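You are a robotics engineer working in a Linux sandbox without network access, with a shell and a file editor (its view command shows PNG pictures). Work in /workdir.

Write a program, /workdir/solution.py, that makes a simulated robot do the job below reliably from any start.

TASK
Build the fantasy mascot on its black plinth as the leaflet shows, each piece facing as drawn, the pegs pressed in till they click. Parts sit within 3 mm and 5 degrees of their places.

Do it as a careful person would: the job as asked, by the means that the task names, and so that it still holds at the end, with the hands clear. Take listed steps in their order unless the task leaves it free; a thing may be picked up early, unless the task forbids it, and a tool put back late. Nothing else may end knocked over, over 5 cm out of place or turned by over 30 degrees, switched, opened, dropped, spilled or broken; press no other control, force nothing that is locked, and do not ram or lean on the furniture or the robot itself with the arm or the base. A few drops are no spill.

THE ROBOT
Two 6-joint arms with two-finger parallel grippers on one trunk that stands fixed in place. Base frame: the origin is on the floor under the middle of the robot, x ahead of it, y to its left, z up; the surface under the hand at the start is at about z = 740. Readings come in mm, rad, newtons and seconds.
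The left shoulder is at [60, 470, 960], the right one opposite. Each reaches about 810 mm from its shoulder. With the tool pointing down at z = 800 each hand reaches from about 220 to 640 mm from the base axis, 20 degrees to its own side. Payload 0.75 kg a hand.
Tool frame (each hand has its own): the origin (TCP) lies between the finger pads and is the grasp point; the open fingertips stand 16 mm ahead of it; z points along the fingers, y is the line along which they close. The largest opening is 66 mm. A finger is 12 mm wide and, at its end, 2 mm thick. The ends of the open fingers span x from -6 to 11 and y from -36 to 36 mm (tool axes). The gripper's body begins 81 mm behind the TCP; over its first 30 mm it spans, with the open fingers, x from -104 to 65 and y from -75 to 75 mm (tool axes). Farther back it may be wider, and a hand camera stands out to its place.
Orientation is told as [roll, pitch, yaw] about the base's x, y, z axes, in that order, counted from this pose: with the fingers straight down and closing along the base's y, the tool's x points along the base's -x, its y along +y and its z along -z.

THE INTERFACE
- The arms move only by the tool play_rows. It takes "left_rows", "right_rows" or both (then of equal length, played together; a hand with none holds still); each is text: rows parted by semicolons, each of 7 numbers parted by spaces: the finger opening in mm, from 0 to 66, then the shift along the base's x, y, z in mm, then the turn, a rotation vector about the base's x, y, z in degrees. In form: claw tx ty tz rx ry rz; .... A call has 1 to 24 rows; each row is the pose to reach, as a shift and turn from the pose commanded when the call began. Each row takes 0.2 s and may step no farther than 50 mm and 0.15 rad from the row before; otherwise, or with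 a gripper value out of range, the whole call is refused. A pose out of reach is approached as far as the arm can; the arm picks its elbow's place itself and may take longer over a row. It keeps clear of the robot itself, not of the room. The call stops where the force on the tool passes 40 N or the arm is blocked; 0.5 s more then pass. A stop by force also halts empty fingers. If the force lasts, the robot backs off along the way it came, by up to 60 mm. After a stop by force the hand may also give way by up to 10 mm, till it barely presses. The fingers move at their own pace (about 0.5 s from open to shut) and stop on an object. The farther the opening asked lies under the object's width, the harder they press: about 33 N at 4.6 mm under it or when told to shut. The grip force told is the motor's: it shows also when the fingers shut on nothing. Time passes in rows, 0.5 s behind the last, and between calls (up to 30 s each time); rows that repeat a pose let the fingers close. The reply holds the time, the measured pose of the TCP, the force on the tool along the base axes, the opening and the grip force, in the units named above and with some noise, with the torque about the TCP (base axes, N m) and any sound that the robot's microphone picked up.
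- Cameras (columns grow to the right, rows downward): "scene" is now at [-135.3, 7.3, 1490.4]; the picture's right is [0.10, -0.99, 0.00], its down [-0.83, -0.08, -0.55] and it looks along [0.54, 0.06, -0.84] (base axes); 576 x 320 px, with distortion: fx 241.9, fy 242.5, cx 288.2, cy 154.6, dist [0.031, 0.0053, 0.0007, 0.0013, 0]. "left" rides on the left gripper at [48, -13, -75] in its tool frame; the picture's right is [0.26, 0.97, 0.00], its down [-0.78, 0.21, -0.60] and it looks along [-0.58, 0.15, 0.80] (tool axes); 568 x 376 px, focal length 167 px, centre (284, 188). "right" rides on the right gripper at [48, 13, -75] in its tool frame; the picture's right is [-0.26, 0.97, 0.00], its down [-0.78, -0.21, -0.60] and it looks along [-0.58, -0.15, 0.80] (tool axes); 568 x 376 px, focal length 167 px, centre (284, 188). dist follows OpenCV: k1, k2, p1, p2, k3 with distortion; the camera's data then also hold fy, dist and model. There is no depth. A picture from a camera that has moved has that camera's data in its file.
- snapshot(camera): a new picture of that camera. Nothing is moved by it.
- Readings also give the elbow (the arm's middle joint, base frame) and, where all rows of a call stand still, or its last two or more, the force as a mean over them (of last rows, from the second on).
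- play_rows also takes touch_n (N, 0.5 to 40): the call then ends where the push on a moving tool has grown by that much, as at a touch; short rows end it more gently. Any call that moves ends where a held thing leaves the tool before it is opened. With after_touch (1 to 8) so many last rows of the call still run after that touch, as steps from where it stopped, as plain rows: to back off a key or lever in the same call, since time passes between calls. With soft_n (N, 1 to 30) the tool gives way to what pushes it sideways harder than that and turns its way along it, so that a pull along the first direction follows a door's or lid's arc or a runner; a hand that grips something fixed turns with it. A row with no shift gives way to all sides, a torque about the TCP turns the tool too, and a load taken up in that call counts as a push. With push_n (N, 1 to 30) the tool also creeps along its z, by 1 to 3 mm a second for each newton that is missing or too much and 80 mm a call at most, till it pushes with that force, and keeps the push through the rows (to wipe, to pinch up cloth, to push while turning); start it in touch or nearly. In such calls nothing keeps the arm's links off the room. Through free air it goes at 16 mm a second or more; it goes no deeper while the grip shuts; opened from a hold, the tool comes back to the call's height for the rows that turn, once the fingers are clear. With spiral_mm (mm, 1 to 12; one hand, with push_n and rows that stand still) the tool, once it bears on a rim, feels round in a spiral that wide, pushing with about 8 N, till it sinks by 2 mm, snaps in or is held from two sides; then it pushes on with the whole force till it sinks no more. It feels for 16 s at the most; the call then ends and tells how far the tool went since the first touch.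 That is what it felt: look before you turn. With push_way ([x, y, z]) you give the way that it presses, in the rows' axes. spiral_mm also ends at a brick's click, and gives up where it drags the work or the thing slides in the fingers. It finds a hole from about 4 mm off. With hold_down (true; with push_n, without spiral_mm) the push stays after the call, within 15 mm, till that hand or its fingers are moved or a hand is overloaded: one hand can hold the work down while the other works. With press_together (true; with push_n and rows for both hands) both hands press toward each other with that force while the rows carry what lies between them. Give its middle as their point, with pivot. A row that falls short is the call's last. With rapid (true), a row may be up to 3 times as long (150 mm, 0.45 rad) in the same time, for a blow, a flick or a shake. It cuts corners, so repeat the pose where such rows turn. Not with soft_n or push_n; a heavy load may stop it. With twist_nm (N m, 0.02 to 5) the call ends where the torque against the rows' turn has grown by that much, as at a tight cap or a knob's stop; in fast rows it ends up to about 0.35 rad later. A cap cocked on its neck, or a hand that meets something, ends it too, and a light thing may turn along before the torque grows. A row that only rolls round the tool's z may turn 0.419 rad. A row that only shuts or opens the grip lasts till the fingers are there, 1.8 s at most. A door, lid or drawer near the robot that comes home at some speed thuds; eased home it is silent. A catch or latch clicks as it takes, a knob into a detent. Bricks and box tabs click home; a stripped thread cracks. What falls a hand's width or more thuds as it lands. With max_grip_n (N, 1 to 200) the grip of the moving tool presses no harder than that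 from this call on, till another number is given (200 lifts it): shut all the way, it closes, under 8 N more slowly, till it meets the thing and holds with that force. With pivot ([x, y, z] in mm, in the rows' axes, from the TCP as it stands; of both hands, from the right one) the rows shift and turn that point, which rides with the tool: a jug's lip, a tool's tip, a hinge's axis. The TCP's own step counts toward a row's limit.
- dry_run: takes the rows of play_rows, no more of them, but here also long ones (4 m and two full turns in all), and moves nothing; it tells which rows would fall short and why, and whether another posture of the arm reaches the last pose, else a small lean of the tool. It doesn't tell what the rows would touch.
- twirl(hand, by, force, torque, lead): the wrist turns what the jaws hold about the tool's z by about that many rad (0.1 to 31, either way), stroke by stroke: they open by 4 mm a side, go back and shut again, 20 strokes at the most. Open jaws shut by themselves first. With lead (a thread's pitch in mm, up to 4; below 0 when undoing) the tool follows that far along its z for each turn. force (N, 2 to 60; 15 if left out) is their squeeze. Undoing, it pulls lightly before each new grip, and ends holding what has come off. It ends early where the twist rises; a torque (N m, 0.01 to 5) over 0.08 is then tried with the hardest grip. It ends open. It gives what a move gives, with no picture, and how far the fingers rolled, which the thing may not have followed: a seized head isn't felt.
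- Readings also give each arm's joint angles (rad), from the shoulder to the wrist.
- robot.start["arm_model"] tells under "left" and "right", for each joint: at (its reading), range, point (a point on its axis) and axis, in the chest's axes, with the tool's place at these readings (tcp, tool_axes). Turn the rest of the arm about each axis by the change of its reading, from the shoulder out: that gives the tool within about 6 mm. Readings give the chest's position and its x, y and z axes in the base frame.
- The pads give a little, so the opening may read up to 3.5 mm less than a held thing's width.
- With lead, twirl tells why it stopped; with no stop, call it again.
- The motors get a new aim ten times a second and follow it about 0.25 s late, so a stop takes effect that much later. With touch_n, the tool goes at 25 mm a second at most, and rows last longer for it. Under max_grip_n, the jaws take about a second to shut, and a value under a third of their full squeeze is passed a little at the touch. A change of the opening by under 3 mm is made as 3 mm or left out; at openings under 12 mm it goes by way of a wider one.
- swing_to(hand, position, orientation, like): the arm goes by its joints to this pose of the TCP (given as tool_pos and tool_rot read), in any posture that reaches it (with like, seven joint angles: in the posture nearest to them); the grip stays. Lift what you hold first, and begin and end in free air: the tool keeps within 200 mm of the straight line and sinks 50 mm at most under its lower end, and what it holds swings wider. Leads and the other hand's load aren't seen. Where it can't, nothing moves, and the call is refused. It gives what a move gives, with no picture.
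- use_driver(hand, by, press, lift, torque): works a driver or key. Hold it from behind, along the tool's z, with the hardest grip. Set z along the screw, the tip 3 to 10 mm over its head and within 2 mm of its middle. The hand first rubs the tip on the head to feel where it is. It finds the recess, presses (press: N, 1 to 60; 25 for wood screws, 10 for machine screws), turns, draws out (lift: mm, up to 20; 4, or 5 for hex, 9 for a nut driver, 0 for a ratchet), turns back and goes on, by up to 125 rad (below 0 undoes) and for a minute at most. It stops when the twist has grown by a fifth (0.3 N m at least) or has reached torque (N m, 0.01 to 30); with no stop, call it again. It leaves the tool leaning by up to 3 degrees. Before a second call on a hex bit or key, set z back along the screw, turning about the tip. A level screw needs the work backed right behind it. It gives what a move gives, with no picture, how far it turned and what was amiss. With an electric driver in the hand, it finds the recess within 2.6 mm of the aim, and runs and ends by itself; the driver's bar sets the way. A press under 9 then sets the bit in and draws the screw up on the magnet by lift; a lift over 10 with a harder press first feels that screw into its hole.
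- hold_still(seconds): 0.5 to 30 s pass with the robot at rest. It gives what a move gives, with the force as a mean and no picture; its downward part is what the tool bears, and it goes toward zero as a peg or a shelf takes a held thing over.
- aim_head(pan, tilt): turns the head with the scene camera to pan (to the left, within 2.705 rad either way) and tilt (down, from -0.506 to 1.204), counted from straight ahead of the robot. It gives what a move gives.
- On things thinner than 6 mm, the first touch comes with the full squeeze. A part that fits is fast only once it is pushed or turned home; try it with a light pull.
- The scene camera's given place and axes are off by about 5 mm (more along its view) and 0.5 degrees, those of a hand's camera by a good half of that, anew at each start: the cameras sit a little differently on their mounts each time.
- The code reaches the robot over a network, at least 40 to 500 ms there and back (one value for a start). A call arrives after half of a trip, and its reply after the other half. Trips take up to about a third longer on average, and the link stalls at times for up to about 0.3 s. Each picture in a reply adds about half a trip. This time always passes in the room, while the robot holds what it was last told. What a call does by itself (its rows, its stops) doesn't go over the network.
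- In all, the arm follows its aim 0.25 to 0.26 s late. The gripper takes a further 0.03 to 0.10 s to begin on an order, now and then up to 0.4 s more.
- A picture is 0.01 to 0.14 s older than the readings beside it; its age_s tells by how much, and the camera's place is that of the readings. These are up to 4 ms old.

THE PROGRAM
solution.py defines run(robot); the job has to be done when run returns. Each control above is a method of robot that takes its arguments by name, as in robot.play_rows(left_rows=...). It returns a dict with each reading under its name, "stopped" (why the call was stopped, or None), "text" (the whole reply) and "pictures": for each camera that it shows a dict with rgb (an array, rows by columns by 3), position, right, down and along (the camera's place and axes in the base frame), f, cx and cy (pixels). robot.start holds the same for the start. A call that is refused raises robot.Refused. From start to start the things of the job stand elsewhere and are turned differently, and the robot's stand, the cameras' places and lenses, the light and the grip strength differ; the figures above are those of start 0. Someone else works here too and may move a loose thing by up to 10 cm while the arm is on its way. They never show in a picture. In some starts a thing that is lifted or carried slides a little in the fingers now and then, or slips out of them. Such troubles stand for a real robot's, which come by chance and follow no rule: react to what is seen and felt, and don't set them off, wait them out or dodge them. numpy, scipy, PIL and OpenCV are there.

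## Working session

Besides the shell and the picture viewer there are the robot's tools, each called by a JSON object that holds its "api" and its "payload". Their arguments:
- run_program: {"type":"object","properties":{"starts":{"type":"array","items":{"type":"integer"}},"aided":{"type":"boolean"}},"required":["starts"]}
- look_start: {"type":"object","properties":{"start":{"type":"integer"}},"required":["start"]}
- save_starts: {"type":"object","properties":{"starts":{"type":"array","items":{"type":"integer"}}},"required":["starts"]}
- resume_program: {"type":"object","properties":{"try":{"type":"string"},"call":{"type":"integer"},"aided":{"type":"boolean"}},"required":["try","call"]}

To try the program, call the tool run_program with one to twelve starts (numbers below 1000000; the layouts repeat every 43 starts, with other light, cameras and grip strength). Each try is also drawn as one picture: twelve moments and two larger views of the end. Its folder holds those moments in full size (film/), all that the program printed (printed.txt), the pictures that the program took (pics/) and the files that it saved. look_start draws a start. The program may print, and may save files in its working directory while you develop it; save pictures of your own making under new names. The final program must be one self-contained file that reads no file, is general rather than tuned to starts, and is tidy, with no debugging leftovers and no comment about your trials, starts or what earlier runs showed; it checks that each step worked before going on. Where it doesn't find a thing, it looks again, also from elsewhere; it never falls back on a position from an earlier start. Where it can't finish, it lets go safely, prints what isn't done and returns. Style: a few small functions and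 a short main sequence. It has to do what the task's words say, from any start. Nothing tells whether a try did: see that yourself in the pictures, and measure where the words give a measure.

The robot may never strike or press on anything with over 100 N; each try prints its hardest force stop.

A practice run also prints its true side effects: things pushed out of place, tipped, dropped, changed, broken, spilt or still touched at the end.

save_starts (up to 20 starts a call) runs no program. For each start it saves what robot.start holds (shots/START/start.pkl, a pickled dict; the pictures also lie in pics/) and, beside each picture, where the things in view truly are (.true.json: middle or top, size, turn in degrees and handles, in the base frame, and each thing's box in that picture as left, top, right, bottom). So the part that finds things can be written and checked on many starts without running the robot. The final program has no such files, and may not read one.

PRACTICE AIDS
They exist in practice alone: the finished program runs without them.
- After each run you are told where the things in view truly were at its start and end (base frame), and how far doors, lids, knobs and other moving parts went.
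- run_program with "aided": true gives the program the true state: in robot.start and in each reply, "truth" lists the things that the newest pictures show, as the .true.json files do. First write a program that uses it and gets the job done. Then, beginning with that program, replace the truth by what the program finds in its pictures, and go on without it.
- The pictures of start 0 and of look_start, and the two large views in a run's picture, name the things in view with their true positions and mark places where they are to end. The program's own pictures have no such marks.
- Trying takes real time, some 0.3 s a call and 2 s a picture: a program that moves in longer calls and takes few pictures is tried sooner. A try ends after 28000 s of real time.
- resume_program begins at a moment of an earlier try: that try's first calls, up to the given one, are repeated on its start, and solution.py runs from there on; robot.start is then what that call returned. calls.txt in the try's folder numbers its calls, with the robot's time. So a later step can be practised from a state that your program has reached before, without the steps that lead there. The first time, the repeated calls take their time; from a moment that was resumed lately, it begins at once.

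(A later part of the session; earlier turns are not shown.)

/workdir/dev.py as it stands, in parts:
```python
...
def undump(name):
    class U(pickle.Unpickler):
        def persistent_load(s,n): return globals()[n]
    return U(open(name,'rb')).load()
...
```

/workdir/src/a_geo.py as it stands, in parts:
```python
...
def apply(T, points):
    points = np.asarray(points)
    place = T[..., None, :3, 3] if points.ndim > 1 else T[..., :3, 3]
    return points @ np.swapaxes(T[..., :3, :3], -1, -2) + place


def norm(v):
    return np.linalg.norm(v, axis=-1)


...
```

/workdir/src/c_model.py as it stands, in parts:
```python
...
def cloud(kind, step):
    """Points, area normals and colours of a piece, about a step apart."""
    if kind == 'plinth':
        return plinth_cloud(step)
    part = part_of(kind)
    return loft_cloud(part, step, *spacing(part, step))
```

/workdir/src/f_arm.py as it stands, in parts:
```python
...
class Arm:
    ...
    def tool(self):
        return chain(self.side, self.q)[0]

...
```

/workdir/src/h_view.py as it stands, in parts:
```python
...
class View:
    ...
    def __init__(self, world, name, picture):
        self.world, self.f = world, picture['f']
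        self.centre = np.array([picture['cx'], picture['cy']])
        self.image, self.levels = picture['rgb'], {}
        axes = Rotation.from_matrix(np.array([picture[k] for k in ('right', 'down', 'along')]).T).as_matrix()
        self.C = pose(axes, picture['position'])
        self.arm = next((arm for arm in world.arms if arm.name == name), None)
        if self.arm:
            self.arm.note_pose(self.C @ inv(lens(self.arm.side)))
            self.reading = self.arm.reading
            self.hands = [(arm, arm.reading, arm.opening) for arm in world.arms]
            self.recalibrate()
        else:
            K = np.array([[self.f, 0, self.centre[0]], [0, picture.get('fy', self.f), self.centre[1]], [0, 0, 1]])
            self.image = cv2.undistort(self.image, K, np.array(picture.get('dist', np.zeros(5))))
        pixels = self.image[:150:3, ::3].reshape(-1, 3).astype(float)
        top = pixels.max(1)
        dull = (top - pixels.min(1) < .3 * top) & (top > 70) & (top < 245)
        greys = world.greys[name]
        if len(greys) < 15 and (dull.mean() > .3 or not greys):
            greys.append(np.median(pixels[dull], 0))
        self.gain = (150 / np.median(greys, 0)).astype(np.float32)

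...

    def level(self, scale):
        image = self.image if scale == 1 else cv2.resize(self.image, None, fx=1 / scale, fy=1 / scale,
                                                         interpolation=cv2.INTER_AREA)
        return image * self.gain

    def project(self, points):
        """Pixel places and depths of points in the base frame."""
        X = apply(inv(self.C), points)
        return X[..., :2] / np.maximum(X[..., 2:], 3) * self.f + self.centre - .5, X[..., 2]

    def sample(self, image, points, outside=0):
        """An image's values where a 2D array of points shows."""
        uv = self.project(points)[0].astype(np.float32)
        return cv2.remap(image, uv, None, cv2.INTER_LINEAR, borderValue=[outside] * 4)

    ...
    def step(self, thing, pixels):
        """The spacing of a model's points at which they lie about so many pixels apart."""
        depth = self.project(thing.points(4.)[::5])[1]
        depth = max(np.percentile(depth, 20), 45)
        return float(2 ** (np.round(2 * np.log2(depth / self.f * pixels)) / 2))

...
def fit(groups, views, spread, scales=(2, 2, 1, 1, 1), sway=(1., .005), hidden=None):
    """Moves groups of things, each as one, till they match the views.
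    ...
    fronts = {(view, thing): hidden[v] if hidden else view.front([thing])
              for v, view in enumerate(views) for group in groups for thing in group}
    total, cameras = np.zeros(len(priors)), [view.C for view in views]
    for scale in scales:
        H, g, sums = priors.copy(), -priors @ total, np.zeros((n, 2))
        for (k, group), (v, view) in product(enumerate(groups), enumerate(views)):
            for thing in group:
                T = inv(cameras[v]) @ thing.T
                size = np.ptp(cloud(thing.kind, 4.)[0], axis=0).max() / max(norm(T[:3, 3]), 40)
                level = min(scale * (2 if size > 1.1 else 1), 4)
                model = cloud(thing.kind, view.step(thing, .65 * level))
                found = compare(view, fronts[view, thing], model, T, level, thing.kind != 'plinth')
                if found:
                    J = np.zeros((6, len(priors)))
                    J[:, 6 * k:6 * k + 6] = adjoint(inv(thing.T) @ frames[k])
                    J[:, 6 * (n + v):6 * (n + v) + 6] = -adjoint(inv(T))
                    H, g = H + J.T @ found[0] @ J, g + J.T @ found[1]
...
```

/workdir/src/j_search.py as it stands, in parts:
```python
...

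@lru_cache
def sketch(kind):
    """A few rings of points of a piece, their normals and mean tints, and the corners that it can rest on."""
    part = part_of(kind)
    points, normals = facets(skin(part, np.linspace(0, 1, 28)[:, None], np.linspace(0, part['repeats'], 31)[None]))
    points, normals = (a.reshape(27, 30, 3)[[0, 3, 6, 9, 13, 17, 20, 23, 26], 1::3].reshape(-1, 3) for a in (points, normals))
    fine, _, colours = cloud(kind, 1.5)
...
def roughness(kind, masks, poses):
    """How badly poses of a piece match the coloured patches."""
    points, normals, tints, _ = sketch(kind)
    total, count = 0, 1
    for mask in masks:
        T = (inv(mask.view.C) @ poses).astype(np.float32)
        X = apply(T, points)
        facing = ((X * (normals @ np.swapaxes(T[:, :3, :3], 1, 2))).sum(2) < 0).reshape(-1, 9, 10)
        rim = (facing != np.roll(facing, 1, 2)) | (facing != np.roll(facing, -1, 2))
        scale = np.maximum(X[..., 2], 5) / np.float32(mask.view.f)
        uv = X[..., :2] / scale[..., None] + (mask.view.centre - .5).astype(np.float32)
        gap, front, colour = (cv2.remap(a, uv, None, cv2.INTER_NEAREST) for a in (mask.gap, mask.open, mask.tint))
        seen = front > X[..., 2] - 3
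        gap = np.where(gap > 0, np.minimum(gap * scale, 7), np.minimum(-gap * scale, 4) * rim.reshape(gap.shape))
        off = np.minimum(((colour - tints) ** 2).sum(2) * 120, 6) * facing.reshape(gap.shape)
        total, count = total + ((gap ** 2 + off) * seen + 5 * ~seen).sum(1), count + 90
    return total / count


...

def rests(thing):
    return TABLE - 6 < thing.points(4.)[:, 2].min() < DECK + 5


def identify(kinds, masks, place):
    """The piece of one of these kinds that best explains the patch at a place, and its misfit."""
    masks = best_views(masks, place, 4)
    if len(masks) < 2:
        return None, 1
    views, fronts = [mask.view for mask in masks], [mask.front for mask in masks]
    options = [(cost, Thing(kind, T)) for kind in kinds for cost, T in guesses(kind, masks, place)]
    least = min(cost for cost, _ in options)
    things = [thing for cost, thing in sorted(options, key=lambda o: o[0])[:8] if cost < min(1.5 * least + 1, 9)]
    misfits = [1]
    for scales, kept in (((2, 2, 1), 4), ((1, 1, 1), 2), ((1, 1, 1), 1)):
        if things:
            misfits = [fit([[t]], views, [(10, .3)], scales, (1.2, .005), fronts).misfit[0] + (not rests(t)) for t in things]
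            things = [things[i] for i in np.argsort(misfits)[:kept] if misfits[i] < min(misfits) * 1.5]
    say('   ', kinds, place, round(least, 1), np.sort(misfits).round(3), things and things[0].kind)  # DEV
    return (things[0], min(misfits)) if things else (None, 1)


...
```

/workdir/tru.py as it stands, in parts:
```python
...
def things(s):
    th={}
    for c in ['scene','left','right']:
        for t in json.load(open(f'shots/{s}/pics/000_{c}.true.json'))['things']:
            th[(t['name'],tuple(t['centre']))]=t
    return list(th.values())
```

View /workdir/start0/pics/000_scene.png

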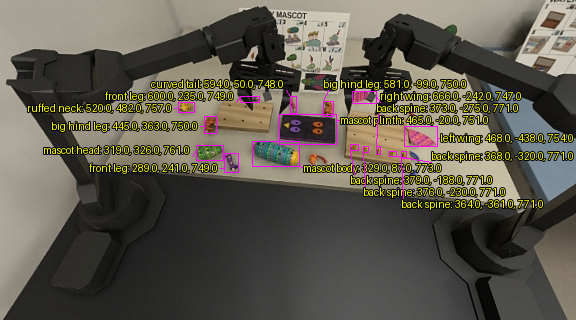

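{"api": "run_program", "payload": {"starts": [2,8,9,13,17,19,29,32,39,23]}}

```text
start 2: the program ran to its end; ended at 102 s after 84 calls; force stops 0; side effects: none; picture: runs/015_start2/film.png
truly, at the start (base frame, mm): mascot plinth middle [412.0, -34.0, 751.0], turned -90.0 degrees; mascot body middle [296.0, 195.0, 773.0], turned -94.0 degrees; front leg middle [548.0, 127.0, 749.0], turned -72.0 degrees; front leg middle [292.0, 31.0, 749.0], turned 63.0 degrees; big hind leg middle [540.0, 52.0, 750.0], turned -66.0 degrees; big hind leg middle [561.0, -25.0, 750.0], turned 73.0 degrees; back spine middle [318.0, -193.0, 771.0], turned -102.0 degrees; back spine middle [309.0, -233.0, 771.0], turned 78.0 degrees; back spine middle [301.0, -278.0, 771.0], turned -12.0 degrees; back spine middle [291.0, -322.0, 771.0], turned -102.0 degrees; back spine middle [282.0, -362.0, 771.0], turned 78.0 degrees; ruffed neck middle [614.0, 309.0, 757.0], turned -31.0 degrees; curved tail middle [508.0, 420.0, 748.0], turned 66.0 degrees; left wing middle [343.0, -426.0, 744.0], turned 64.0 degrees; right wing middle [544.0, -116.0, 747.0], turned 178.0 degrees; mascot head middle [272.0, 330.0, 761.0], turned 5.0 degrees
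truly, at the end (base frame, mm): mascot plinth middle [412.0, -34.0, 751.0], turned -90.0 degrees; mascot body middle [296.0, 195.0, 773.0], turned -94.0 degrees; front leg middle [548.0, 127.0, 749.0], turned -72.0 degrees; front leg middle [292.0, 31.0, 749.0], turned 63.0 degrees; big hind leg middle [540.0, 52.0, 750.0], turned -66.0 degrees; big hind leg middle [561.0, -25.0, 750.0], turned 73.0 degrees; back spine middle [291.0, -322.0, 771.0], turned -102.0 degrees; ruffed neck middle [614.0, 309.0, 757.0], turned -31.0 degrees; curved tail middle [508.0, 420.0, 748.0], turned 66.0 degrees; left wing middle [343.0, -426.0, 744.0], turned 64.0 degrees; right wing middle [544.0, -116.0, 747.0], turned 178.0 degrees; mascot head middle [272.0, 330.0, 761.0], turned 5.0 degrees; tail flame middle [269.0, -78.0, 747.0], turned 103.0 degrees; left horn middle [596.0, -211.0, 748.0], turned -163.0 degrees; left ear middle [575.0, -193.0, 745.0], turned -170.0 degrees; right horn middle [569.0, -265.0, 746.0], turned -48.0 degrees

start 8: the program ran to its end; ended at 117 s after 89 calls; force stops 0; side effects: none; picture: runs/015_start8/film.png
truly, at the start (base frame, mm): mascot plinth middle [375.0, -85.0, 751.0], turned -90.0 degrees; mascot body middle [266.0, 165.0, 773.0], turned 99.0 degrees; front leg middle [530.0, -108.0, 749.0], turned -177.0 degrees; front leg middle [527.0, 259.0, 749.0], turned -92.0 degrees; big hind leg middle [476.0, -25.0, 750.0], turned -122.0 degrees; big hind leg middle [467.0, -103.0, 750.0], turned 8.0 degrees; back spine middle [303.0, -259.0, 771.0], turned -91.0 degrees; back spine middle [302.0, -300.0, 771.0], turned 89.0 degrees; back spine middle [302.0, -345.0, 771.0], turned -1.0 degrees; back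 spine middle [300.0, -391.0, 771.0], turned -91.0 degrees; back spine middle [299.0, -432.0, 771.0], turned 89.0 degrees; ruffed neck middle [550.0, 177.0, 757.0], turned -85.0 degrees; curved tail middle [513.0, 165.0, 751.0], turned 112.0 degrees; left wing middle [525.0, -494.0, 744.0], turned 74.0 degrees; right wing middle [537.0, -225.0, 747.0], turned 131.0 degrees; mascot head middle [241.0, 382.0, 761.0], turned -41.0 degrees
truly, at the end (base frame, mm): mascot plinth middle [375.0, -85.0, 751.0], turned -90.0 degrees; mascot body middle [266.0, 165.0, 773.0], turned 99.0 degrees; front leg middle [530.0, -108.0, 749.0], turned -177.0 degrees; front leg middle [527.0, 259.0, 749.0], turned -92.0 degrees; big hind leg middle [476.0, -25.0, 750.0], turned -122.0 degrees; big hind leg middle [467.0, -103.0, 750.0], turned 8.0 degrees; back spine middle [303.0, -259.0, 771.0], turned -91.0 degrees; back spine middle [302.0, -345.0, 771.0], turned -1.0 degrees; back spine middle [300.0, -391.0, 771.0], turned -91.0 degrees; ruffed neck middle [550.0, 177.0, 757.0], turned -85.0 degrees; curved tail middle [513.0, 165.0, 751.0], turned 112.0 degrees; left wing middle [525.0, -494.0, 744.0], turned 74.0 degrees; right wing middle [537.0, -225.0, 747.0], turned 131.0 degrees; mascot head middle [241.0, 382.0, 761.0], turned -41.0 degrees; tail flame middle [254.0, -117.0, 747.0], turned 98.0 degrees; left horn middle [231.0, -246.0, 744.0], turned 114.0 degrees

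start 9: the program ran to its end; ended at 131 s after 78 calls; force stops 0; side effects: none; picture: runs/015_start9/film.png
truly, at the start (base frame, mm): mascot plinth middle [380.0, -14.0, 751.0], turned 8.0 degrees; mascot body middle [278.0, 201.0, 773.0], turned -83.0 degrees; front leg middle [249.0, 364.0, 749.0], turned 149.0 degrees; front leg middle [330.0, 263.0, 749.0], turned -7.0 degrees; big hind leg middle [464.0, 310.0, 791.0], turned -91.0 degrees; big hind leg middle [503.0, 378.0, 750.0], turned 9.0 degrees; back spine middle [352.0, -190.0, 771.0], turned -88.0 degrees; back spine middle [354.0, -231.0, 771.0], turned 92.0 degrees; back spine middle [357.0, -276.0, 771.0], turned 2.0 degrees; back spine middle [357.0, -321.0, 771.0], turned -88.0 degrees; back spine middle [359.0, -363.0, 771.0], turned 92.0 degrees; ruffed neck middle [568.0, 234.0, 757.0], turned -171.0 degrees; curved tail middle [539.0, 118.0, 748.0], turned -47.0 degrees; left wing middle [567.0, -470.0, 744.0], turned -130.0 degrees; right wing middle [568.0, -313.0, 747.0], turned 150.0 degrees; mascot head middle [392.0, 407.0, 761.0], turned 88.0 degrees
truly, at the end (base frame, mm): mascot plinth middle [380.0, -14.0, 751.0], turned 8.0 degrees; mascot body middle [278.0, 201.0, 773.0], turned -83.0 degrees; front leg middle [249.0, 364.0, 749.0], turned 149.0 degrees; front leg middle [330.0, 263.0, 749.0], turned -7.0 degrees; big hind leg middle [464.0, 310.0, 791.0], turned -91.0 degrees; big hind leg middle [503.0, 378.0, 750.0], turned 9.0 degrees; ruffed neck middle [568.0, 234.0, 757.0], turned -171.0 degrees; curved tail middle [539.0, 118.0, 748.0], turned -47.0 degrees; left wing middle [567.0, -470.0, 744.0], turned -130.0 degrees; right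 wing middle [568.0, -313.0, 747.0], turned 150.0 degrees; mascot head middle [392.0, 407.0, 761.0], turned 88.0 degrees; tail flame middle [536.0, -5.0, 747.0], turned -108.0 degrees; left horn middle [255.0, -304.0, 744.0], turned -23.0 degrees; left ear middle [308.0, -459.0, 745.0], turned -40.0 degrees; right horn middle [276.0, -151.0, 746.0], turned 12.0 degrees; right ear middle [526.0, -85.0, 745.0], turned -166.0 degrees

start 13: the program ran to its end; ended at 133 s after 81 calls; force stops 0; side effects: none; picture: runs/015_start13/film.png
truly, at the start (base frame, mm): mascot plinth middle [426.0, -21.0, 751.0], turned -90.0 degrees; mascot body middle [264.0, 81.0, 773.0], turned -85.0 degrees; front leg middle [553.0, 5.0, 749.0], turned -104.0 degrees; front leg middle [556.0, 192.0, 749.0], turned -155.0 degrees; big hind leg middle [480.0, 368.0, 750.0], turned -100.0 degrees; big hind leg middle [552.0, 85.0, 750.0], turned 115.0 degrees; back spine middle [344.0, -219.0, 771.0], turned -87.0 degrees; back spine middle [347.0, -260.0, 771.0], turned 93.0 degrees; back spine middle [350.0, -305.0, 771.0], turned 3.0 degrees; back spine middle [352.0, -350.0, 771.0], turned -87.0 degrees; back spine middle [354.0, -392.0, 771.0], turned 93.0 degrees; ruffed neck middle [414.0, 358.0, 761.0], turned 90.0 degrees; curved tail middle [439.0, 477.0, 748.0], turned -91.0 degrees; left wing middle [567.0, -389.0, 757.0], turned 58.0 degrees; right wing middle [487.0, -439.0, 747.0], turned 66.0 degrees; mascot head middle [276.0, 252.0, 761.0], turned 10.0 degrees
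truly, at the end (base frame, mm): mascot plinth middle [426.0, -21.0, 751.0], turned -90.0 degrees; mascot body middle [264.0, 81.0, 773.0], turned -85.0 degrees; front leg middle [553.0, 5.0, 749.0], turned -104.0 degrees; front leg middle [556.0, 192.0, 749.0], turned -155.0 degrees; big hind leg middle [480.0, 368.0, 750.0], turned -100.0 degrees; big hind leg middle [552.0, 85.0, 750.0], turned 115.0 degrees; ruffed neck middle [414.0, 358.0, 761.0], turned 90.0 degrees; curved tail middle [439.0, 477.0, 748.0], turned -91.0 degrees; left wing middle [567.0, -389.0, 757.0], turned 58.0 degrees; right wing middle [487.0, -439.0, 747.0], turned 66.0 degrees; mascot head middle [276.0, 252.0, 761.0], turned 10.0 degrees; tail flame middle [256.0, -379.0, 747.0], turned 88.0 degrees; left horn middle [311.0, -247.0, 747.0], turned -161.0 degrees; left ear middle [522.0, -51.0, 745.0], turned -3.0 degrees; right horn middle [357.0, -49.0, 746.0], turned 161.0 degrees; right ear middle [517.0, -91.0, 745.0], turned -13.0 degrees

start 17: the program ran to its end; ended at 130 s after 79 calls; force stops 0; side effects: none; picture: runs/015_start17/film.png
truly, at the start (base frame, mm): mascot plinth middle [454.0, 61.0, 751.0], turned -86.0 degrees; mascot body middle [357.0, 305.0, 773.0], turned -104.0 degrees; front leg middle [319.0, 101.0, 749.0], turned 129.0 degrees; front leg middle [556.0, 176.0, 749.0], turned -7.0 degrees; big hind leg middle [565.0, 477.0, 750.0], turned 28.0 degrees; big hind leg middle [295.0, 33.0, 750.0], turned -114.0 degrees; back spine middle [390.0, -95.0, 771.0], turned -90.0 degrees; back spine middle [390.0, -137.0, 771.0], turned 90.0 degrees; back spine middle [391.0, -182.0, 771.0], turned 0.0 degrees; back spine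 middle [390.0, -227.0, 771.0], turned -90.0 degrees; back spine middle [390.0, -269.0, 771.0], turned 90.0 degrees; ruffed neck middle [465.0, 335.0, 780.0], turned 0.0 degrees; curved tail middle [588.0, 333.0, 748.0], turned -19.0 degrees; left wing middle [621.0, -76.0, 744.0], turned -32.0 degrees; right wing middle [321.0, -243.0, 747.0], turned 151.0 degrees; mascot head middle [341.0, 495.0, 761.0], turned -10.0 degrees
truly, at the end (base frame, mm): mascot plinth middle [454.0, 61.0, 751.0], turned -86.0 degrees; mascot body middle [357.0, 305.0, 773.0], turned -104.0 degrees; front leg middle [319.0, 101.0, 749.0], turned 129.0 degrees; front leg middle [556.0, 176.0, 749.0], turned -7.0 degrees; big hind leg middle [565.0, 477.0, 750.0], turned 28.0 degrees; big hind leg middle [295.0, 33.0, 750.0], turned -114.0 degrees; ruffed neck middle [465.0, 335.0, 780.0], turned 0.0 degrees; curved tail middle [588.0, 333.0, 748.0], turned -19.0 degrees; left wing middle [621.0, -76.0, 744.0], turned -32.0 degrees; right wing middle [321.0, -243.0, 747.0], turned 151.0 degrees; mascot head middle [341.0, 495.0, 761.0], turned -10.0 degrees; tail flame middle [616.0, 78.0, 747.0], turned -175.0 degrees; left horn middle [272.0, -387.0, 744.0], turned 13.0 degrees; left ear middle [314.0, 160.0, 745.0], turned 170.0 degrees; right horn middle [623.0, -178.0, 746.0], turned -83.0 degrees; right ear middle [428.0, -335.0, 745.0], turned -65.0 degrees

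start 19: the program ran to its end; ended at 110 s after 80 calls; force stops 0; side effects: none; picture: runs/015_start19/film.png
truly, at the start (base frame, mm): mascot plinth middle [452.0, 11.0, 751.0], turned -3.0 degrees; mascot body middle [258.0, 135.0, 773.0], turned -79.0 degrees; front leg middle [500.0, 385.0, 749.0], turned 141.0 degrees; front leg middle [417.0, 395.0, 749.0], turned 101.0 degrees; big hind leg middle [633.0, 156.0, 754.0], turned 165.0 degrees; big hind leg middle [549.0, 372.0, 750.0], turned 18.0 degrees; back spine middle [340.0, -195.0, 771.0], turned -90.0 degrees; back spine middle [340.0, -237.0, 771.0], turned 90.0 degrees; back spine middle [341.0, -282.0, 771.0], turned 0.0 degrees; back spine middle [340.0, -327.0, 771.0], turned -90.0 degrees; back spine middle [340.0, -369.0, 771.0], turned 90.0 degrees; ruffed neck middle [244.0, 310.0, 757.0], turned 107.0 degrees; curved tail middle [533.0, 310.0, 748.0], turned -3.0 degrees; left wing middle [616.0, -186.0, 744.0], turned 114.0 degrees; right wing middle [286.0, -476.0, 747.0], turned 164.0 degrees; mascot head middle [324.0, 424.0, 761.0], turned 167.0 degrees
truly, at the end (base frame, mm): mascot plinth middle [452.0, 11.0, 751.0], turned -3.0 degrees; mascot body middle [258.0, 135.0, 773.0], turned -79.0 degrees; front leg middle [500.0, 385.0, 749.0], turned 141.0 degrees; front leg middle [417.0, 395.0, 749.0], turned 101.0 degrees; big hind leg middle [633.0, 156.0, 754.0], turned 165.0 degrees; big hind leg middle [549.0, 372.0, 750.0], turned 18.0 degrees; ruffed neck middle [244.0, 310.0, 757.0], turned 107.0 degrees; curved tail middle [533.0, 310.0, 748.0], turned -3.0 degrees; left wing middle [616.0, -186.0, 744.0], turned 114.0 degrees; right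 wing middle [286.0, -476.0, 747.0], turned 164.0 degrees; mascot head middle [324.0, 424.0, 761.0], turned 167.0 degrees; tail flame middle [273.0, -36.0, 747.0], turned 85.0 degrees; left horn middle [521.0, -447.0, 744.0], turned -21.0 degrees; left ear middle [502.0, -469.0, 745.0], turned -134.0 degrees; right horn middle [242.0, -239.0, 747.0], turned -32.0 degrees; right ear middle [449.0, -139.0, 745.0], turned -36.0 degrees

start 29: the program crashed; ended at 79 s after 42 calls; force stops 1, the hardest at 40 N; side effects: none; picture: runs/015_start29/film.png
truly, at the start (base frame, mm): mascot plinth middle [467.0, -74.0, 751.0], turned -90.0 degrees; mascot body middle [372.0, 183.0, 773.0], turned -91.0 degrees; front leg middle [607.0, -149.0, 749.0], turned 81.0 degrees; front leg middle [346.0, -11.0, 749.0], turned -1.0 degrees; big hind leg middle [617.0, 309.0, 750.0], turned -24.0 degrees; big hind leg middle [614.0, 158.0, 750.0], turned 128.0 degrees; back spine middle [388.0, -252.0, 771.0], turned -80.0 degrees; back spine middle [395.0, -293.0, 771.0], turned 100.0 degrees; back spine middle [404.0, -337.0, 771.0], turned 10.0 degrees; back spine middle [410.0, -382.0, 771.0], turned -80.0 degrees; back spine middle [417.0, -423.0, 771.0], turned 100.0 degrees; ruffed neck middle [606.0, 77.0, 757.0], turned -54.0 degrees; curved tail middle [517.0, 325.0, 748.0], turned 33.0 degrees; left wing middle [604.0, -432.0, 759.0], turned -7.0 degrees; right wing middle [550.0, -257.0, 800.0], turned -80.0 degrees; mascot head middle [428.0, 377.0, 761.0], turned 78.0 degrees
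truly, at the end (base frame, mm): mascot plinth middle [467.0, -74.0, 751.0], turned -90.0 degrees; mascot body middle [372.0, 183.0, 773.0], turned -91.0 degrees; front leg middle [607.0, -149.0, 749.0], turned 81.0 degrees; front leg middle [346.0, -11.0, 749.0], turned -1.0 degrees; big hind leg middle [617.0, 309.0, 750.0], turned -24.0 degrees; big hind leg middle [614.0, 158.0, 750.0], turned 128.0 degrees; back spine middle [388.0, -252.0, 771.0], turned -80.0 degrees; back spine middle [395.0, -293.0, 771.0], turned 100.0 degrees; back spine middle [404.0, -337.0, 771.0], turned 10.0 degrees; back spine middle [410.0, -382.0, 771.0], turned -80.0 degrees; back spine middle [417.0, -423.0, 771.0], turned 100.0 degrees; ruffed neck middle [606.0, 77.0, 757.0], turned -54.0 degrees; curved tail middle [517.0, 325.0, 748.0], turned 33.0 degrees; left wing middle [604.0, -432.0, 759.0], turned -7.0 degrees; right wing middle [550.0, -257.0, 800.0], turned -80.0 degrees; mascot head middle [428.0, 377.0, 761.0], turned 78.0 degrees
Traceback (most recent call last):
  File "solution.py", line 6, in run
    overview(w);S=calibrate_arms(w);V=sweep(w);say('done')
                                      ~~~~~^^^
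  File "/workdir/src/l_survey.py", line 67, in sweep
    follow(ways)
    ~~~~~~^^^^^^
  File "/workdir/src/k_move.py", line 140, in follow
    raise Trouble('the arm was stopped: %s' % reply['stopped'])
dev.Trouble: the arm was stopped: stopped in row 12 (left hand): the force on the tool passed its limit at 40 N (the readings are from after the stop); the commanded pose is now the measured one

start 32: the program ran to its end; ended at 86 s after 77 calls; force stops 0; side effects: none; picture: runs/015_start32/film.png
truly, at the start (base frame, mm): mascot plinth middle [520.0, 25.0, 751.0], turned -106.0 degrees; mascot body middle [365.0, 244.0, 773.0], turned 89.0 degrees; front leg middle [408.0, 36.0, 749.0], turned 47.0 degrees; front leg middle [448.0, 459.0, 749.0], turned -48.0 degrees; big hind leg middle [572.0, 436.0, 750.0], turned 120.0 degrees; big hind leg middle [348.0, 67.0, 750.0], turned -145.0 degrees; back spine middle [401.0, -154.0, 771.0], turned -91.0 degrees; back spine middle [400.0, -195.0, 771.0], turned 89.0 degrees; back spine middle [401.0, -241.0, 771.0], turned -1.0 degrees; back spine middle [399.0, -286.0, 771.0], turned -91.0 degrees; back spine middle [398.0, -327.0, 771.0], turned 89.0 degrees; ruffed neck middle [458.0, 407.0, 760.0], turned 54.0 degrees; curved tail middle [599.0, 289.0, 748.0], turned 147.0 degrees; left wing middle [605.0, -340.0, 758.0], turned 9.0 degrees; right wing middle [514.0, -375.0, 759.0], turned 95.0 degrees; mascot head middle [334.0, 483.0, 761.0], turned -163.0 degrees
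truly, at the end (base frame, mm): mascot plinth middle [520.0, 25.0, 751.0], turned -106.0 degrees; mascot body middle [365.0, 244.0, 773.0], turned 89.0 degrees; front leg middle [408.0, 36.0, 749.0], turned 47.0 degrees; front leg middle [448.0, 459.0, 749.0], turned -48.0 degrees; big hind leg middle [572.0, 436.0, 750.0], turned 120.0 degrees; big hind leg middle [348.0, 67.0, 750.0], turned -145.0 degrees; back spine middle [399.0, -286.0, 771.0], turned -91.0 degrees; ruffed neck middle [458.0, 407.0, 760.0], turned 54.0 degrees; curved tail middle [599.0, 289.0, 748.0], turned 147.0 degrees; left wing middle [605.0, -340.0, 758.0], turned 9.0 degrees; right wing middle [514.0, -375.0, 759.0], turned 95.0 degrees; mascot head middle [334.0, 483.0, 761.0], turned -163.0 degrees; tail flame middle [297.0, -211.0, 747.0], turned 146.0 degrees; left horn middle [337.0, -377.0, 744.0], turned -123.0 degrees; left ear middle [293.0, -130.0, 745.0], turned -172.0 degrees; right horn middle [371.0, 3.0, 746.0], turned -152.0 degrees

start 39: the program ran to its end; ended at 101 s after 78 calls; force stops 0; side effects: none; picture: runs/015_start39/film.png
truly, at the start (base frame, mm): mascot plinth middle [365.0, -20.0, 751.0], turned -90.0 degrees; mascot body middle [233.0, 186.0, 773.0], turned -71.0 degrees; front leg middle [456.0, -79.0, 749.0], turned -140.0 degrees; front leg middle [306.0, 148.0, 773.0], turned 169.0 degrees; big hind leg middle [573.0, 354.0, 750.0], turned -136.0 degrees; big hind leg middle [517.0, 128.0, 750.0], turned -98.0 degrees; back spine middle [290.0, -195.0, 771.0], turned -90.0 degrees; back spine middle [290.0, -237.0, 771.0], turned 90.0 degrees; back spine middle [291.0, -282.0, 771.0], turned 0.0 degrees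; back spine middle [290.0, -327.0, 771.0], turned -90.0 degrees; back spine middle [290.0, -369.0, 771.0], turned 90.0 degrees; ruffed neck middle [480.0, 384.0, 757.0], turned -144.0 degrees; curved tail middle [631.0, 306.0, 748.0], turned -67.0 degrees; left wing middle [524.0, -192.0, 744.0], turned -47.0 degrees; right wing middle [420.0, -445.0, 755.0], turned 176.0 degrees; mascot head middle [216.0, 390.0, 761.0], turned -135.0 degrees
truly, at the end (base frame, mm): mascot plinth middle [365.0, -20.0, 751.0], turned -90.0 degrees; mascot body middle [233.0, 186.0, 773.0], turned -71.0 degrees; front leg middle [456.0, -79.0, 749.0], turned -140.0 degrees; front leg middle [306.0, 148.0, 773.0], turned 169.0 degrees; big hind leg middle [573.0, 354.0, 750.0], turned -136.0 degrees; big hind leg middle [517.0, 128.0, 750.0], turned -98.0 degrees; back spine middle [290.0, -195.0, 771.0], turned -90.0 degrees; back spine middle [290.0, -237.0, 771.0], turned 90.0 degrees; back spine middle [291.0, -282.0, 771.0], turned 0.0 degrees; back spine middle [290.0, -327.0, 771.0], turned -90.0 degrees; back spine middle [290.0, -369.0, 771.0], turned 90.0 degrees; ruffed neck middle [480.0, 384.0, 757.0], turned -144.0 degrees; curved tail middle [631.0, 306.0, 748.0], turned -67.0 degrees; left wing middle [524.0, -192.0, 744.0], turned -47.0 degrees; right wing middle [420.0, -445.0, 755.0], turned 176.0 degrees; mascot head middle [216.0, 390.0, 761.0], turned -135.0 degrees

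start 23: the program ran to its end; ended at 129 s after 84 calls; force stops 0; side effects: none; picture: runs/015_start23/film.png
truly, at the start (base frame, mm): mascot plinth middle [493.0, 31.0, 751.0], turned 165.0 degrees; mascot body middle [356.0, 298.0, 773.0], turned 71.0 degrees; front leg middle [599.0, 339.0, 749.0], turned 178.0 degrees; front leg middle [558.0, 446.0, 749.0], turned 145.0 degrees; big hind leg middle [615.0, 145.0, 750.0], turned 51.0 degrees; big hind leg middle [510.0, 152.0, 750.0], turned 81.0 degrees; back spine middle [390.0, -145.0, 771.0], turned -90.0 degrees; back spine middle [390.0, -187.0, 771.0], turned 90.0 degrees; back spine middle [391.0, -232.0, 771.0], turned 0.0 degrees; back spine middle [390.0, -277.0, 771.0], turned -90.0 degrees; back spine middle [390.0, -319.0, 771.0], turned 90.0 degrees; ruffed neck middle [465.0, 285.0, 780.0], turned 0.0 degrees; curved tail middle [329.0, 76.0, 748.0], turned 13.0 degrees; left wing middle [575.0, -364.0, 758.0], turned -41.0 degrees; right wing middle [434.0, -454.0, 747.0], turned 160.0 degrees; mascot head middle [394.0, 464.0, 761.0], turned -126.0 degrees
truly, at the end (base frame, mm): mascot plinth middle [493.0, 31.0, 751.0], turned 165.0 degrees; mascot body middle [356.0, 298.0, 773.0], turned 71.0 degrees; front leg middle [599.0, 339.0, 749.0], turned 178.0 degrees; front leg middle [558.0, 446.0, 749.0], turned 145.0 degrees; big hind leg middle [615.0, 145.0, 750.0], turned 51.0 degrees; big hind leg middle [510.0, 152.0, 750.0], turned 81.0 degrees; ruffed neck middle [465.0, 285.0, 780.0], turned 0.0 degrees; curved tail middle [329.0, 76.0, 748.0], turned 13.0 degrees; left wing middle [575.0, -364.0, 758.0], turned -41.0 degrees; right wing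 middle [434.0, -454.0, 747.0], turned 160.0 degrees; mascot head middle [394.0, 464.0, 761.0], turned -126.0 degrees; tail flame middle [282.0, -236.0, 747.0], turned -112.0 degrees; left horn middle [314.0, -177.0, 744.0], turned 40.0 degrees; left ear middle [601.0, -96.0, 745.0], turned -16.0 degrees; right horn middle [422.0, -76.0, 746.0], turned -122.0 degrees; right ear middle [615.0, -285.0, 745.0], turned 34.0 degrees
```

```bash
cd /workdir; ls -t v | head -40; ls runs; cat shots/0/pics/000_scene.true.json | head -c 1500
```

```text
a.png
b.png
002_start1
005_start0
006_start0
006_start1
007_start0
008_start0
008_start4
009_start17
009_start8
010_start0
011_start0
011_start17
011_start39
011_start5
012_start0
012_start1
013_start2
014_start0
014_start5
015_start13
015_start17
015_start19
015_start2
015_start23
015_start29
015_start32
015_start39
015_start8
015_start9
{"time_s": 0.0, "things": [{"name": "mascot plinth", "centre": [465.0, -20.0, 751.0], "size": [210.0, 110.0, 22.0], "yaw": -90.0, "tilt": 0, "foot_top_z": [740.0, 762.0], "box": [279, 114, 336, 144]}, {"name": "mascot body", "centre": [329.0, 87.0, 773.0], "size": [170.0, 58.0, 66.0], "yaw": 78.0, "tilt": 0, "foot_top_z": [740.0, 806.0], "box": [252, 141, 299, 166]}, {"name": "front leg", "centre": [600.0, 235.0, 749.0], "size": [32.0, 18.0, 82.0], "yaw": -2.0, "tilt": 90, "foot_top_z": [738.0, 760.0], "box": [240, 96, 259, 102]}, {"name": "front leg", "centre": [289.0, 241.0, 749.0], "size": [32.0, 18.0, 82.0], "yaw": 121.0, "tilt": 90, "foot_top_z": [738.0, 760.0], "box": [224, 153, 238, 172]}, {"name": "big hind leg", "centre": [445.0, 363.0, 750.0], "size": [43.0, 20.0, 82.0], "yaw": 91.0, "tilt": 89, "foot_top_z": [737.0, 762.0], "box": [204, 116, 216, 133]}, {"name": "big hind leg", "centre":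 [581.0, -99.0, 750.0], "size": [43.0, 20.0, 82.0], "yaw": -99.0, "tilt": 89, "foot_top_z": [737.0, 762.0], "box": [323, 101, 333, 116]}, {"name": "back spine", "centre": [379.0, -188.0, 771.0], "size": [18.0, 9.0, 44.0], "yaw": -95.0, "tilt": 1, "foot_top_z": [749.0, 793.0], "box": [350, 144, 358, 150]}, {"name": "back spine", "centre": [376.0, -230.0, 771.0], "size": [18.0, 9.0, 44.0], "yaw": 85.0, "tilt": 1, "foot_top_z": [749.0, 793.0], "box": [363, 146, 368, 152]}, {"name": "back spine", "centre": [373.0, -275.0, 771.0], "size": [18.0, 9.0, 44.0], "yaw": -5.0, "tilt": 1, "foot_
```

```bash
cd /workdir; tail -3 runs/015_start29/calls.txt | cut -c1-2500; cat > t.py <<'E'
from dev import *
w,S,V,M,VV=undump('runs/015_start29/survey.pkl')
for m in M[-4:]:
    print(m[0],m[1].round(2),m[3].round(2),m[-1])
for a in w.arms: print(a.name,a.tool[:3,3],a.force)
E
python t.py
```

```text
40 76.9 s play_rows
41 77.8 s swing_to
42 78.6 s swing_to
right [[ 1.25  0.33  1.7  -0.73  1.03 -1.27]
 [ 1.25  0.33  1.7  -0.73  1.03 -1.27]
 [ 0.6   0.86  0.63  0.32  1.7  -2.02]
 [ 0.6   0.86  0.63  0.32  1.7  -2.02]] [ 0.59  0.83  0.65  0.31  1.69 -2.02] 68.8
right [[ 0.6   0.83  0.66  0.31  1.69 -2.02]
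 [ 0.6   0.83  0.66  0.31  1.69 -2.02]
 [-0.06 -0.6   2.36  0.04  0.88 -0.07]
 [-0.06 -0.6   2.36  0.04  0.88 -0.07]] [-0.06 -0.6   2.35  0.04  0.89 -0.08] 74.0
left [[-0.05 -0.6   2.36  0.04  0.89 -0.07]
 [-0.05 -0.6   2.36  0.04  0.89 -0.07]
 [-0.33  0.07  2.03  0.11  0.81  1.17]
 [-0.33  0.07  2.03  0.11  0.81  1.17]] [-0.27 -0.05  2.09  0.1   0.82  0.95] 76.9
right [[-0.06 -0.6   2.35  0.04  0.89 -0.08]
 [-0.06 -0.6   2.35  0.04  0.89 -0.08]
 [-0.33  0.07  2.03  0.11  0.81  1.17]
 [-0.33  0.07  2.03  0.11  0.81  1.17]] [-0.26 -0.09  2.11  0.1   0.82  0.87] 76.9
left [417.307 555.014 934.227] [0.8 0.4 3. ]
right [ 412.563 -549.614  940.759] [-1.5  0.3  1.4]
```

View /workdir/runs/015_start29/film.png

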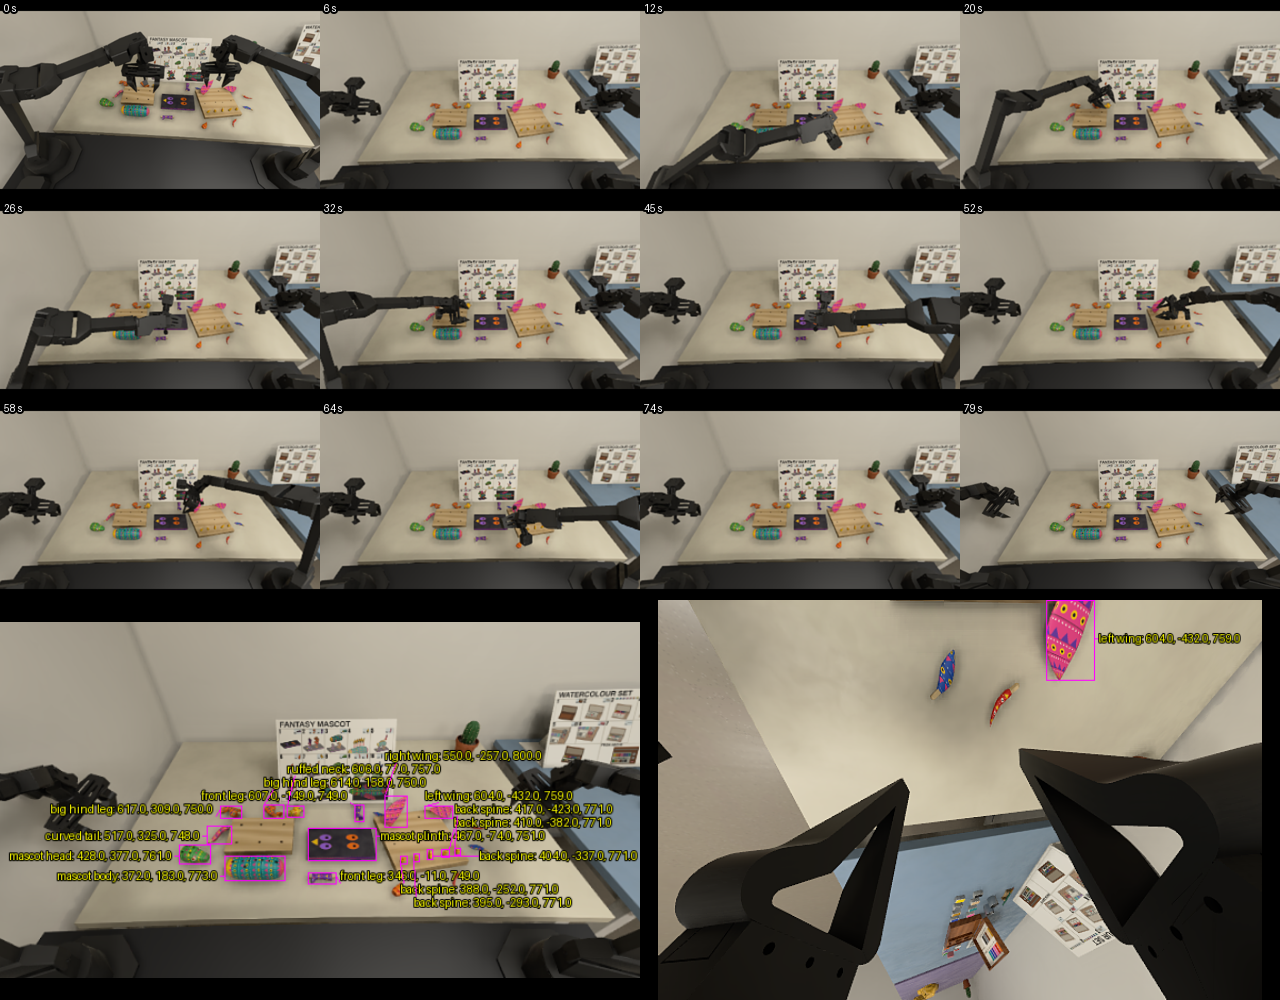

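```bash
cd /workdir
python - <<'E'
import re
p='src/h_view.py';s=open(p).read()
s=s.replace("self.image, self.levels = picture['rgb'], {}","self.image = picture['rgb']")
s=s.replace("    def level(self, scale):","    @lru_cache(maxsize=16)\n    def level(self, scale):")
s=s.replace("""        depth = self.project(thing.points(4.)[::5])[1]
        depth = max(np.percentile(depth, 20), 45)
""","""        depth = np.sort(self.project(apply(thing.T, cloud(thing.kind, 4.)[0][::9]))[1])
        depth = max(depth[len(depth) // 5], 45)
""")
s=s.replace("size = np.ptp(cloud(thing.kind, 4.)[0], axis=0).max() / max(norm(T[:3, 3]), 40)","size = length_of(thing.kind) / max(norm(T[:3, 3]), 40)")
open(p,'w').write(s)
p='src/c_model.py';s=open(p).read()
s+='''

@lru_cache
def length_of(kind):
    return np.ptp(cloud(kind, 4.)[0], axis=0).max()
'''
open(p,'w').write(s)
p='src/j_search.py';s=open(p).read()
s=s.replace("5 * ~seen","7 * ~seen")
s=s.replace('''def rests(thing):
    return TABLE - 6 < thing.points(4.)[:, 2].min() < DECK + 5
''','''def stands_out(thing, masks):
    """Whether a piece rests on something and covers patches that nothing else accounts for."""
    points = thing.points(4.)[None]
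    shares = [((mask.view.sample(mask.open, points) > mask.view.project(points)[1] - 3)
               & (mask.view.sample(mask.gap, points, 9) < 1)).mean() for mask in masks]
    thing.shares = np.round(shares, 2)  # DEV
    return TABLE - 6 < points[..., 2].min() < DECK + 5 and np.sort(shares)[-2] > .55
''')
s=s.replace("misfits = [fit([[t]], views, [(10, .3)], scales, (1.2, .005), fronts).misfit[0] + (not rests(t)) for t in things]",
"""misfits = [fit([[thing]], views, [(10, .3)], scales, (1.2, .005), fronts).misfit[0]
                       + (not stands_out(thing, masks)) for thing in things]""")
s=s.replace("things and things[0].kind)  # DEV","things and (things[0].kind, things[0].shares))  # DEV")
open(p,'w').write(s)
E
(timeout 550 python ts.py 014_start0 014_start5 015_start2 015_start8 015_start9 015_start13 > /tmp/a.txt 2>&1 &  timeout 550 python ts.py 015_start17 015_start19 015_start23 015_start32 015_start39 > /tmp/b.txt 2>&1; wait); cat /tmp/a.txt /tmp/b.txt
```

```text
014_start0 23 s 20 missing ['spine'] 2
014_start5 19 s 18 missing ['neck', 'left horn', 'right horn'] 2
   BAD tail [669.  241.1 748.3] yaw 166 tilt 101 low 738.7 curved tail [667.0, 241.0, 748.0] 168.0 93
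   ? front leg [ 589.5 -718.   773.2] yaw -169 tilt 116 low 751.2
   BAD spine [ 446.5 -281.1  769.7] yaw 63 tilt 21 low 748.4 back spine [441.0, -282.0, 771.0] 0.0 1
   BAD spine [ 446.  -325.5  772.8] yaw 96 tilt 17 low 751.2 back spine [440.0, -327.0, 771.0] -90.0 1
015_start2 23 s 18 missing ['neck', 'left ear', 'left horn'] 2
   ? front leg [ 548.2 -696.   786.9] yaw -17 tilt 58 low 759.9
   BAD spine [594.  303.7 759.5] yaw 71 tilt 112 low 743.5 ruffed neck [614.0, 309.0, 757.0] -31.0 59
015_start8 45 s 13 missing ['body', 'right wing', 'tail', 'neck', 'spine', 'right horn'] 2
   BAD front leg [ 524.4 -217.6  751. ] yaw 151 tilt 95 low 738.4 right wing [537.0, -225.0, 747.0] 131.0 112
   ? spine [285.   94.9 768.6] yaw 99 tilt 163 low 747.3
   BAD spine [ 295.  -386.4  770.6] yaw 89 tilt 30 low 750.6 back spine [300.0, -391.0, 771.0] -91.0 1
015_start9 24 s 20 missing ['neck'] 2
   ? front leg [ 564.6 -724.4  788.4] yaw 10 tilt 119 low 765.0
   BAD spine [588.  234.4 762.6] yaw -44 tilt 114 low 748.1 ruffed neck [568.0, 234.0, 757.0] -171.0 59
015_start13 15 s 19 missing ['front leg', 'spine'] 2
   BAD right wing [ 570.8 -390.3  765.2] yaw 58 tilt 125 low 744.1 left wing [567.0, -389.0, 757.0] 58.0 83
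   BAD left wing [ 491.8 -439.8  744. ] yaw 66 tilt 72 low 739.2 right wing [487.0, -439.0, 747.0] 66.0 112
   BAD spine [ 350.6 -259.   773. ] yaw 96 tilt 161 low 749.4 back spine [347.0, -260.0, 771.0] 93.0 1
015_start17 21 s 21 missing [] 2
   ? front leg [ 322.9 -683.4  763.8] yaw 23 tilt 58 low 738.5
   ? front leg [ 342.  -648.2  778.4] yaw -156 tilt 54 low 750.2
   ? spine [490.7 -74.3 751.1] yaw -66 tilt 75 low 743.2
   ? spine [420.6 -72.3 751.1] yaw 112 tilt 110 low 744.0
   BAD spine [392.3 -94.9 775.2] yaw 105 tilt 157 low 751.9 back spine [390.0, -95.0, 771.0] -90.0 1
015_start19 22 s 18 missing ['hind leg', 'spine', 'left horn'] 2
   BAD tail [537.6 317.5 744.5] yaw -4 tilt 101 low 734.3 curved tail [533.0, 310.0, 748.0] -3.0 93
   BAD spine [ 346.5 -320.7  769.9] yaw 85 tilt 25 low 749.1 back spine [340.0, -327.0, 771.0] -90.0 1
015_start23 23 s 21 missing [] 2
   ? front leg [ 306.7 -685.6  784.9] yaw 97 tilt 136 low 750.6
   ? front leg [ 452.6 -709.3  778.4] yaw -155 tilt 136 low 747.1
015_start32 21 s 16 missing ['spine', 'left horn'] 2
   ? front leg [ 536.2 -669.2  774.1] yaw 9 tilt 58 low 749.9
015_start39 43 s 18 missing ['body', 'front leg', 'left horn'] 2
   ? front leg [ 589.8 -714.4  782.2] yaw -143 tilt 56 low 757.2
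   ? hind leg [ 798.  -589.3  786.6] yaw -55 tilt 38 low 751.2
   BAD spine [ 283.5 -195.9  777.7] yaw 111 tilt 136 low 755.8 back spine [290.0, -195.0, 771.0] -90.0 1
   BAD spine [ 283.7 -238.   769.1] yaw 106 tilt 7 low 747.1 back spine [290.0, -237.0, 771.0] 90.0 1
```

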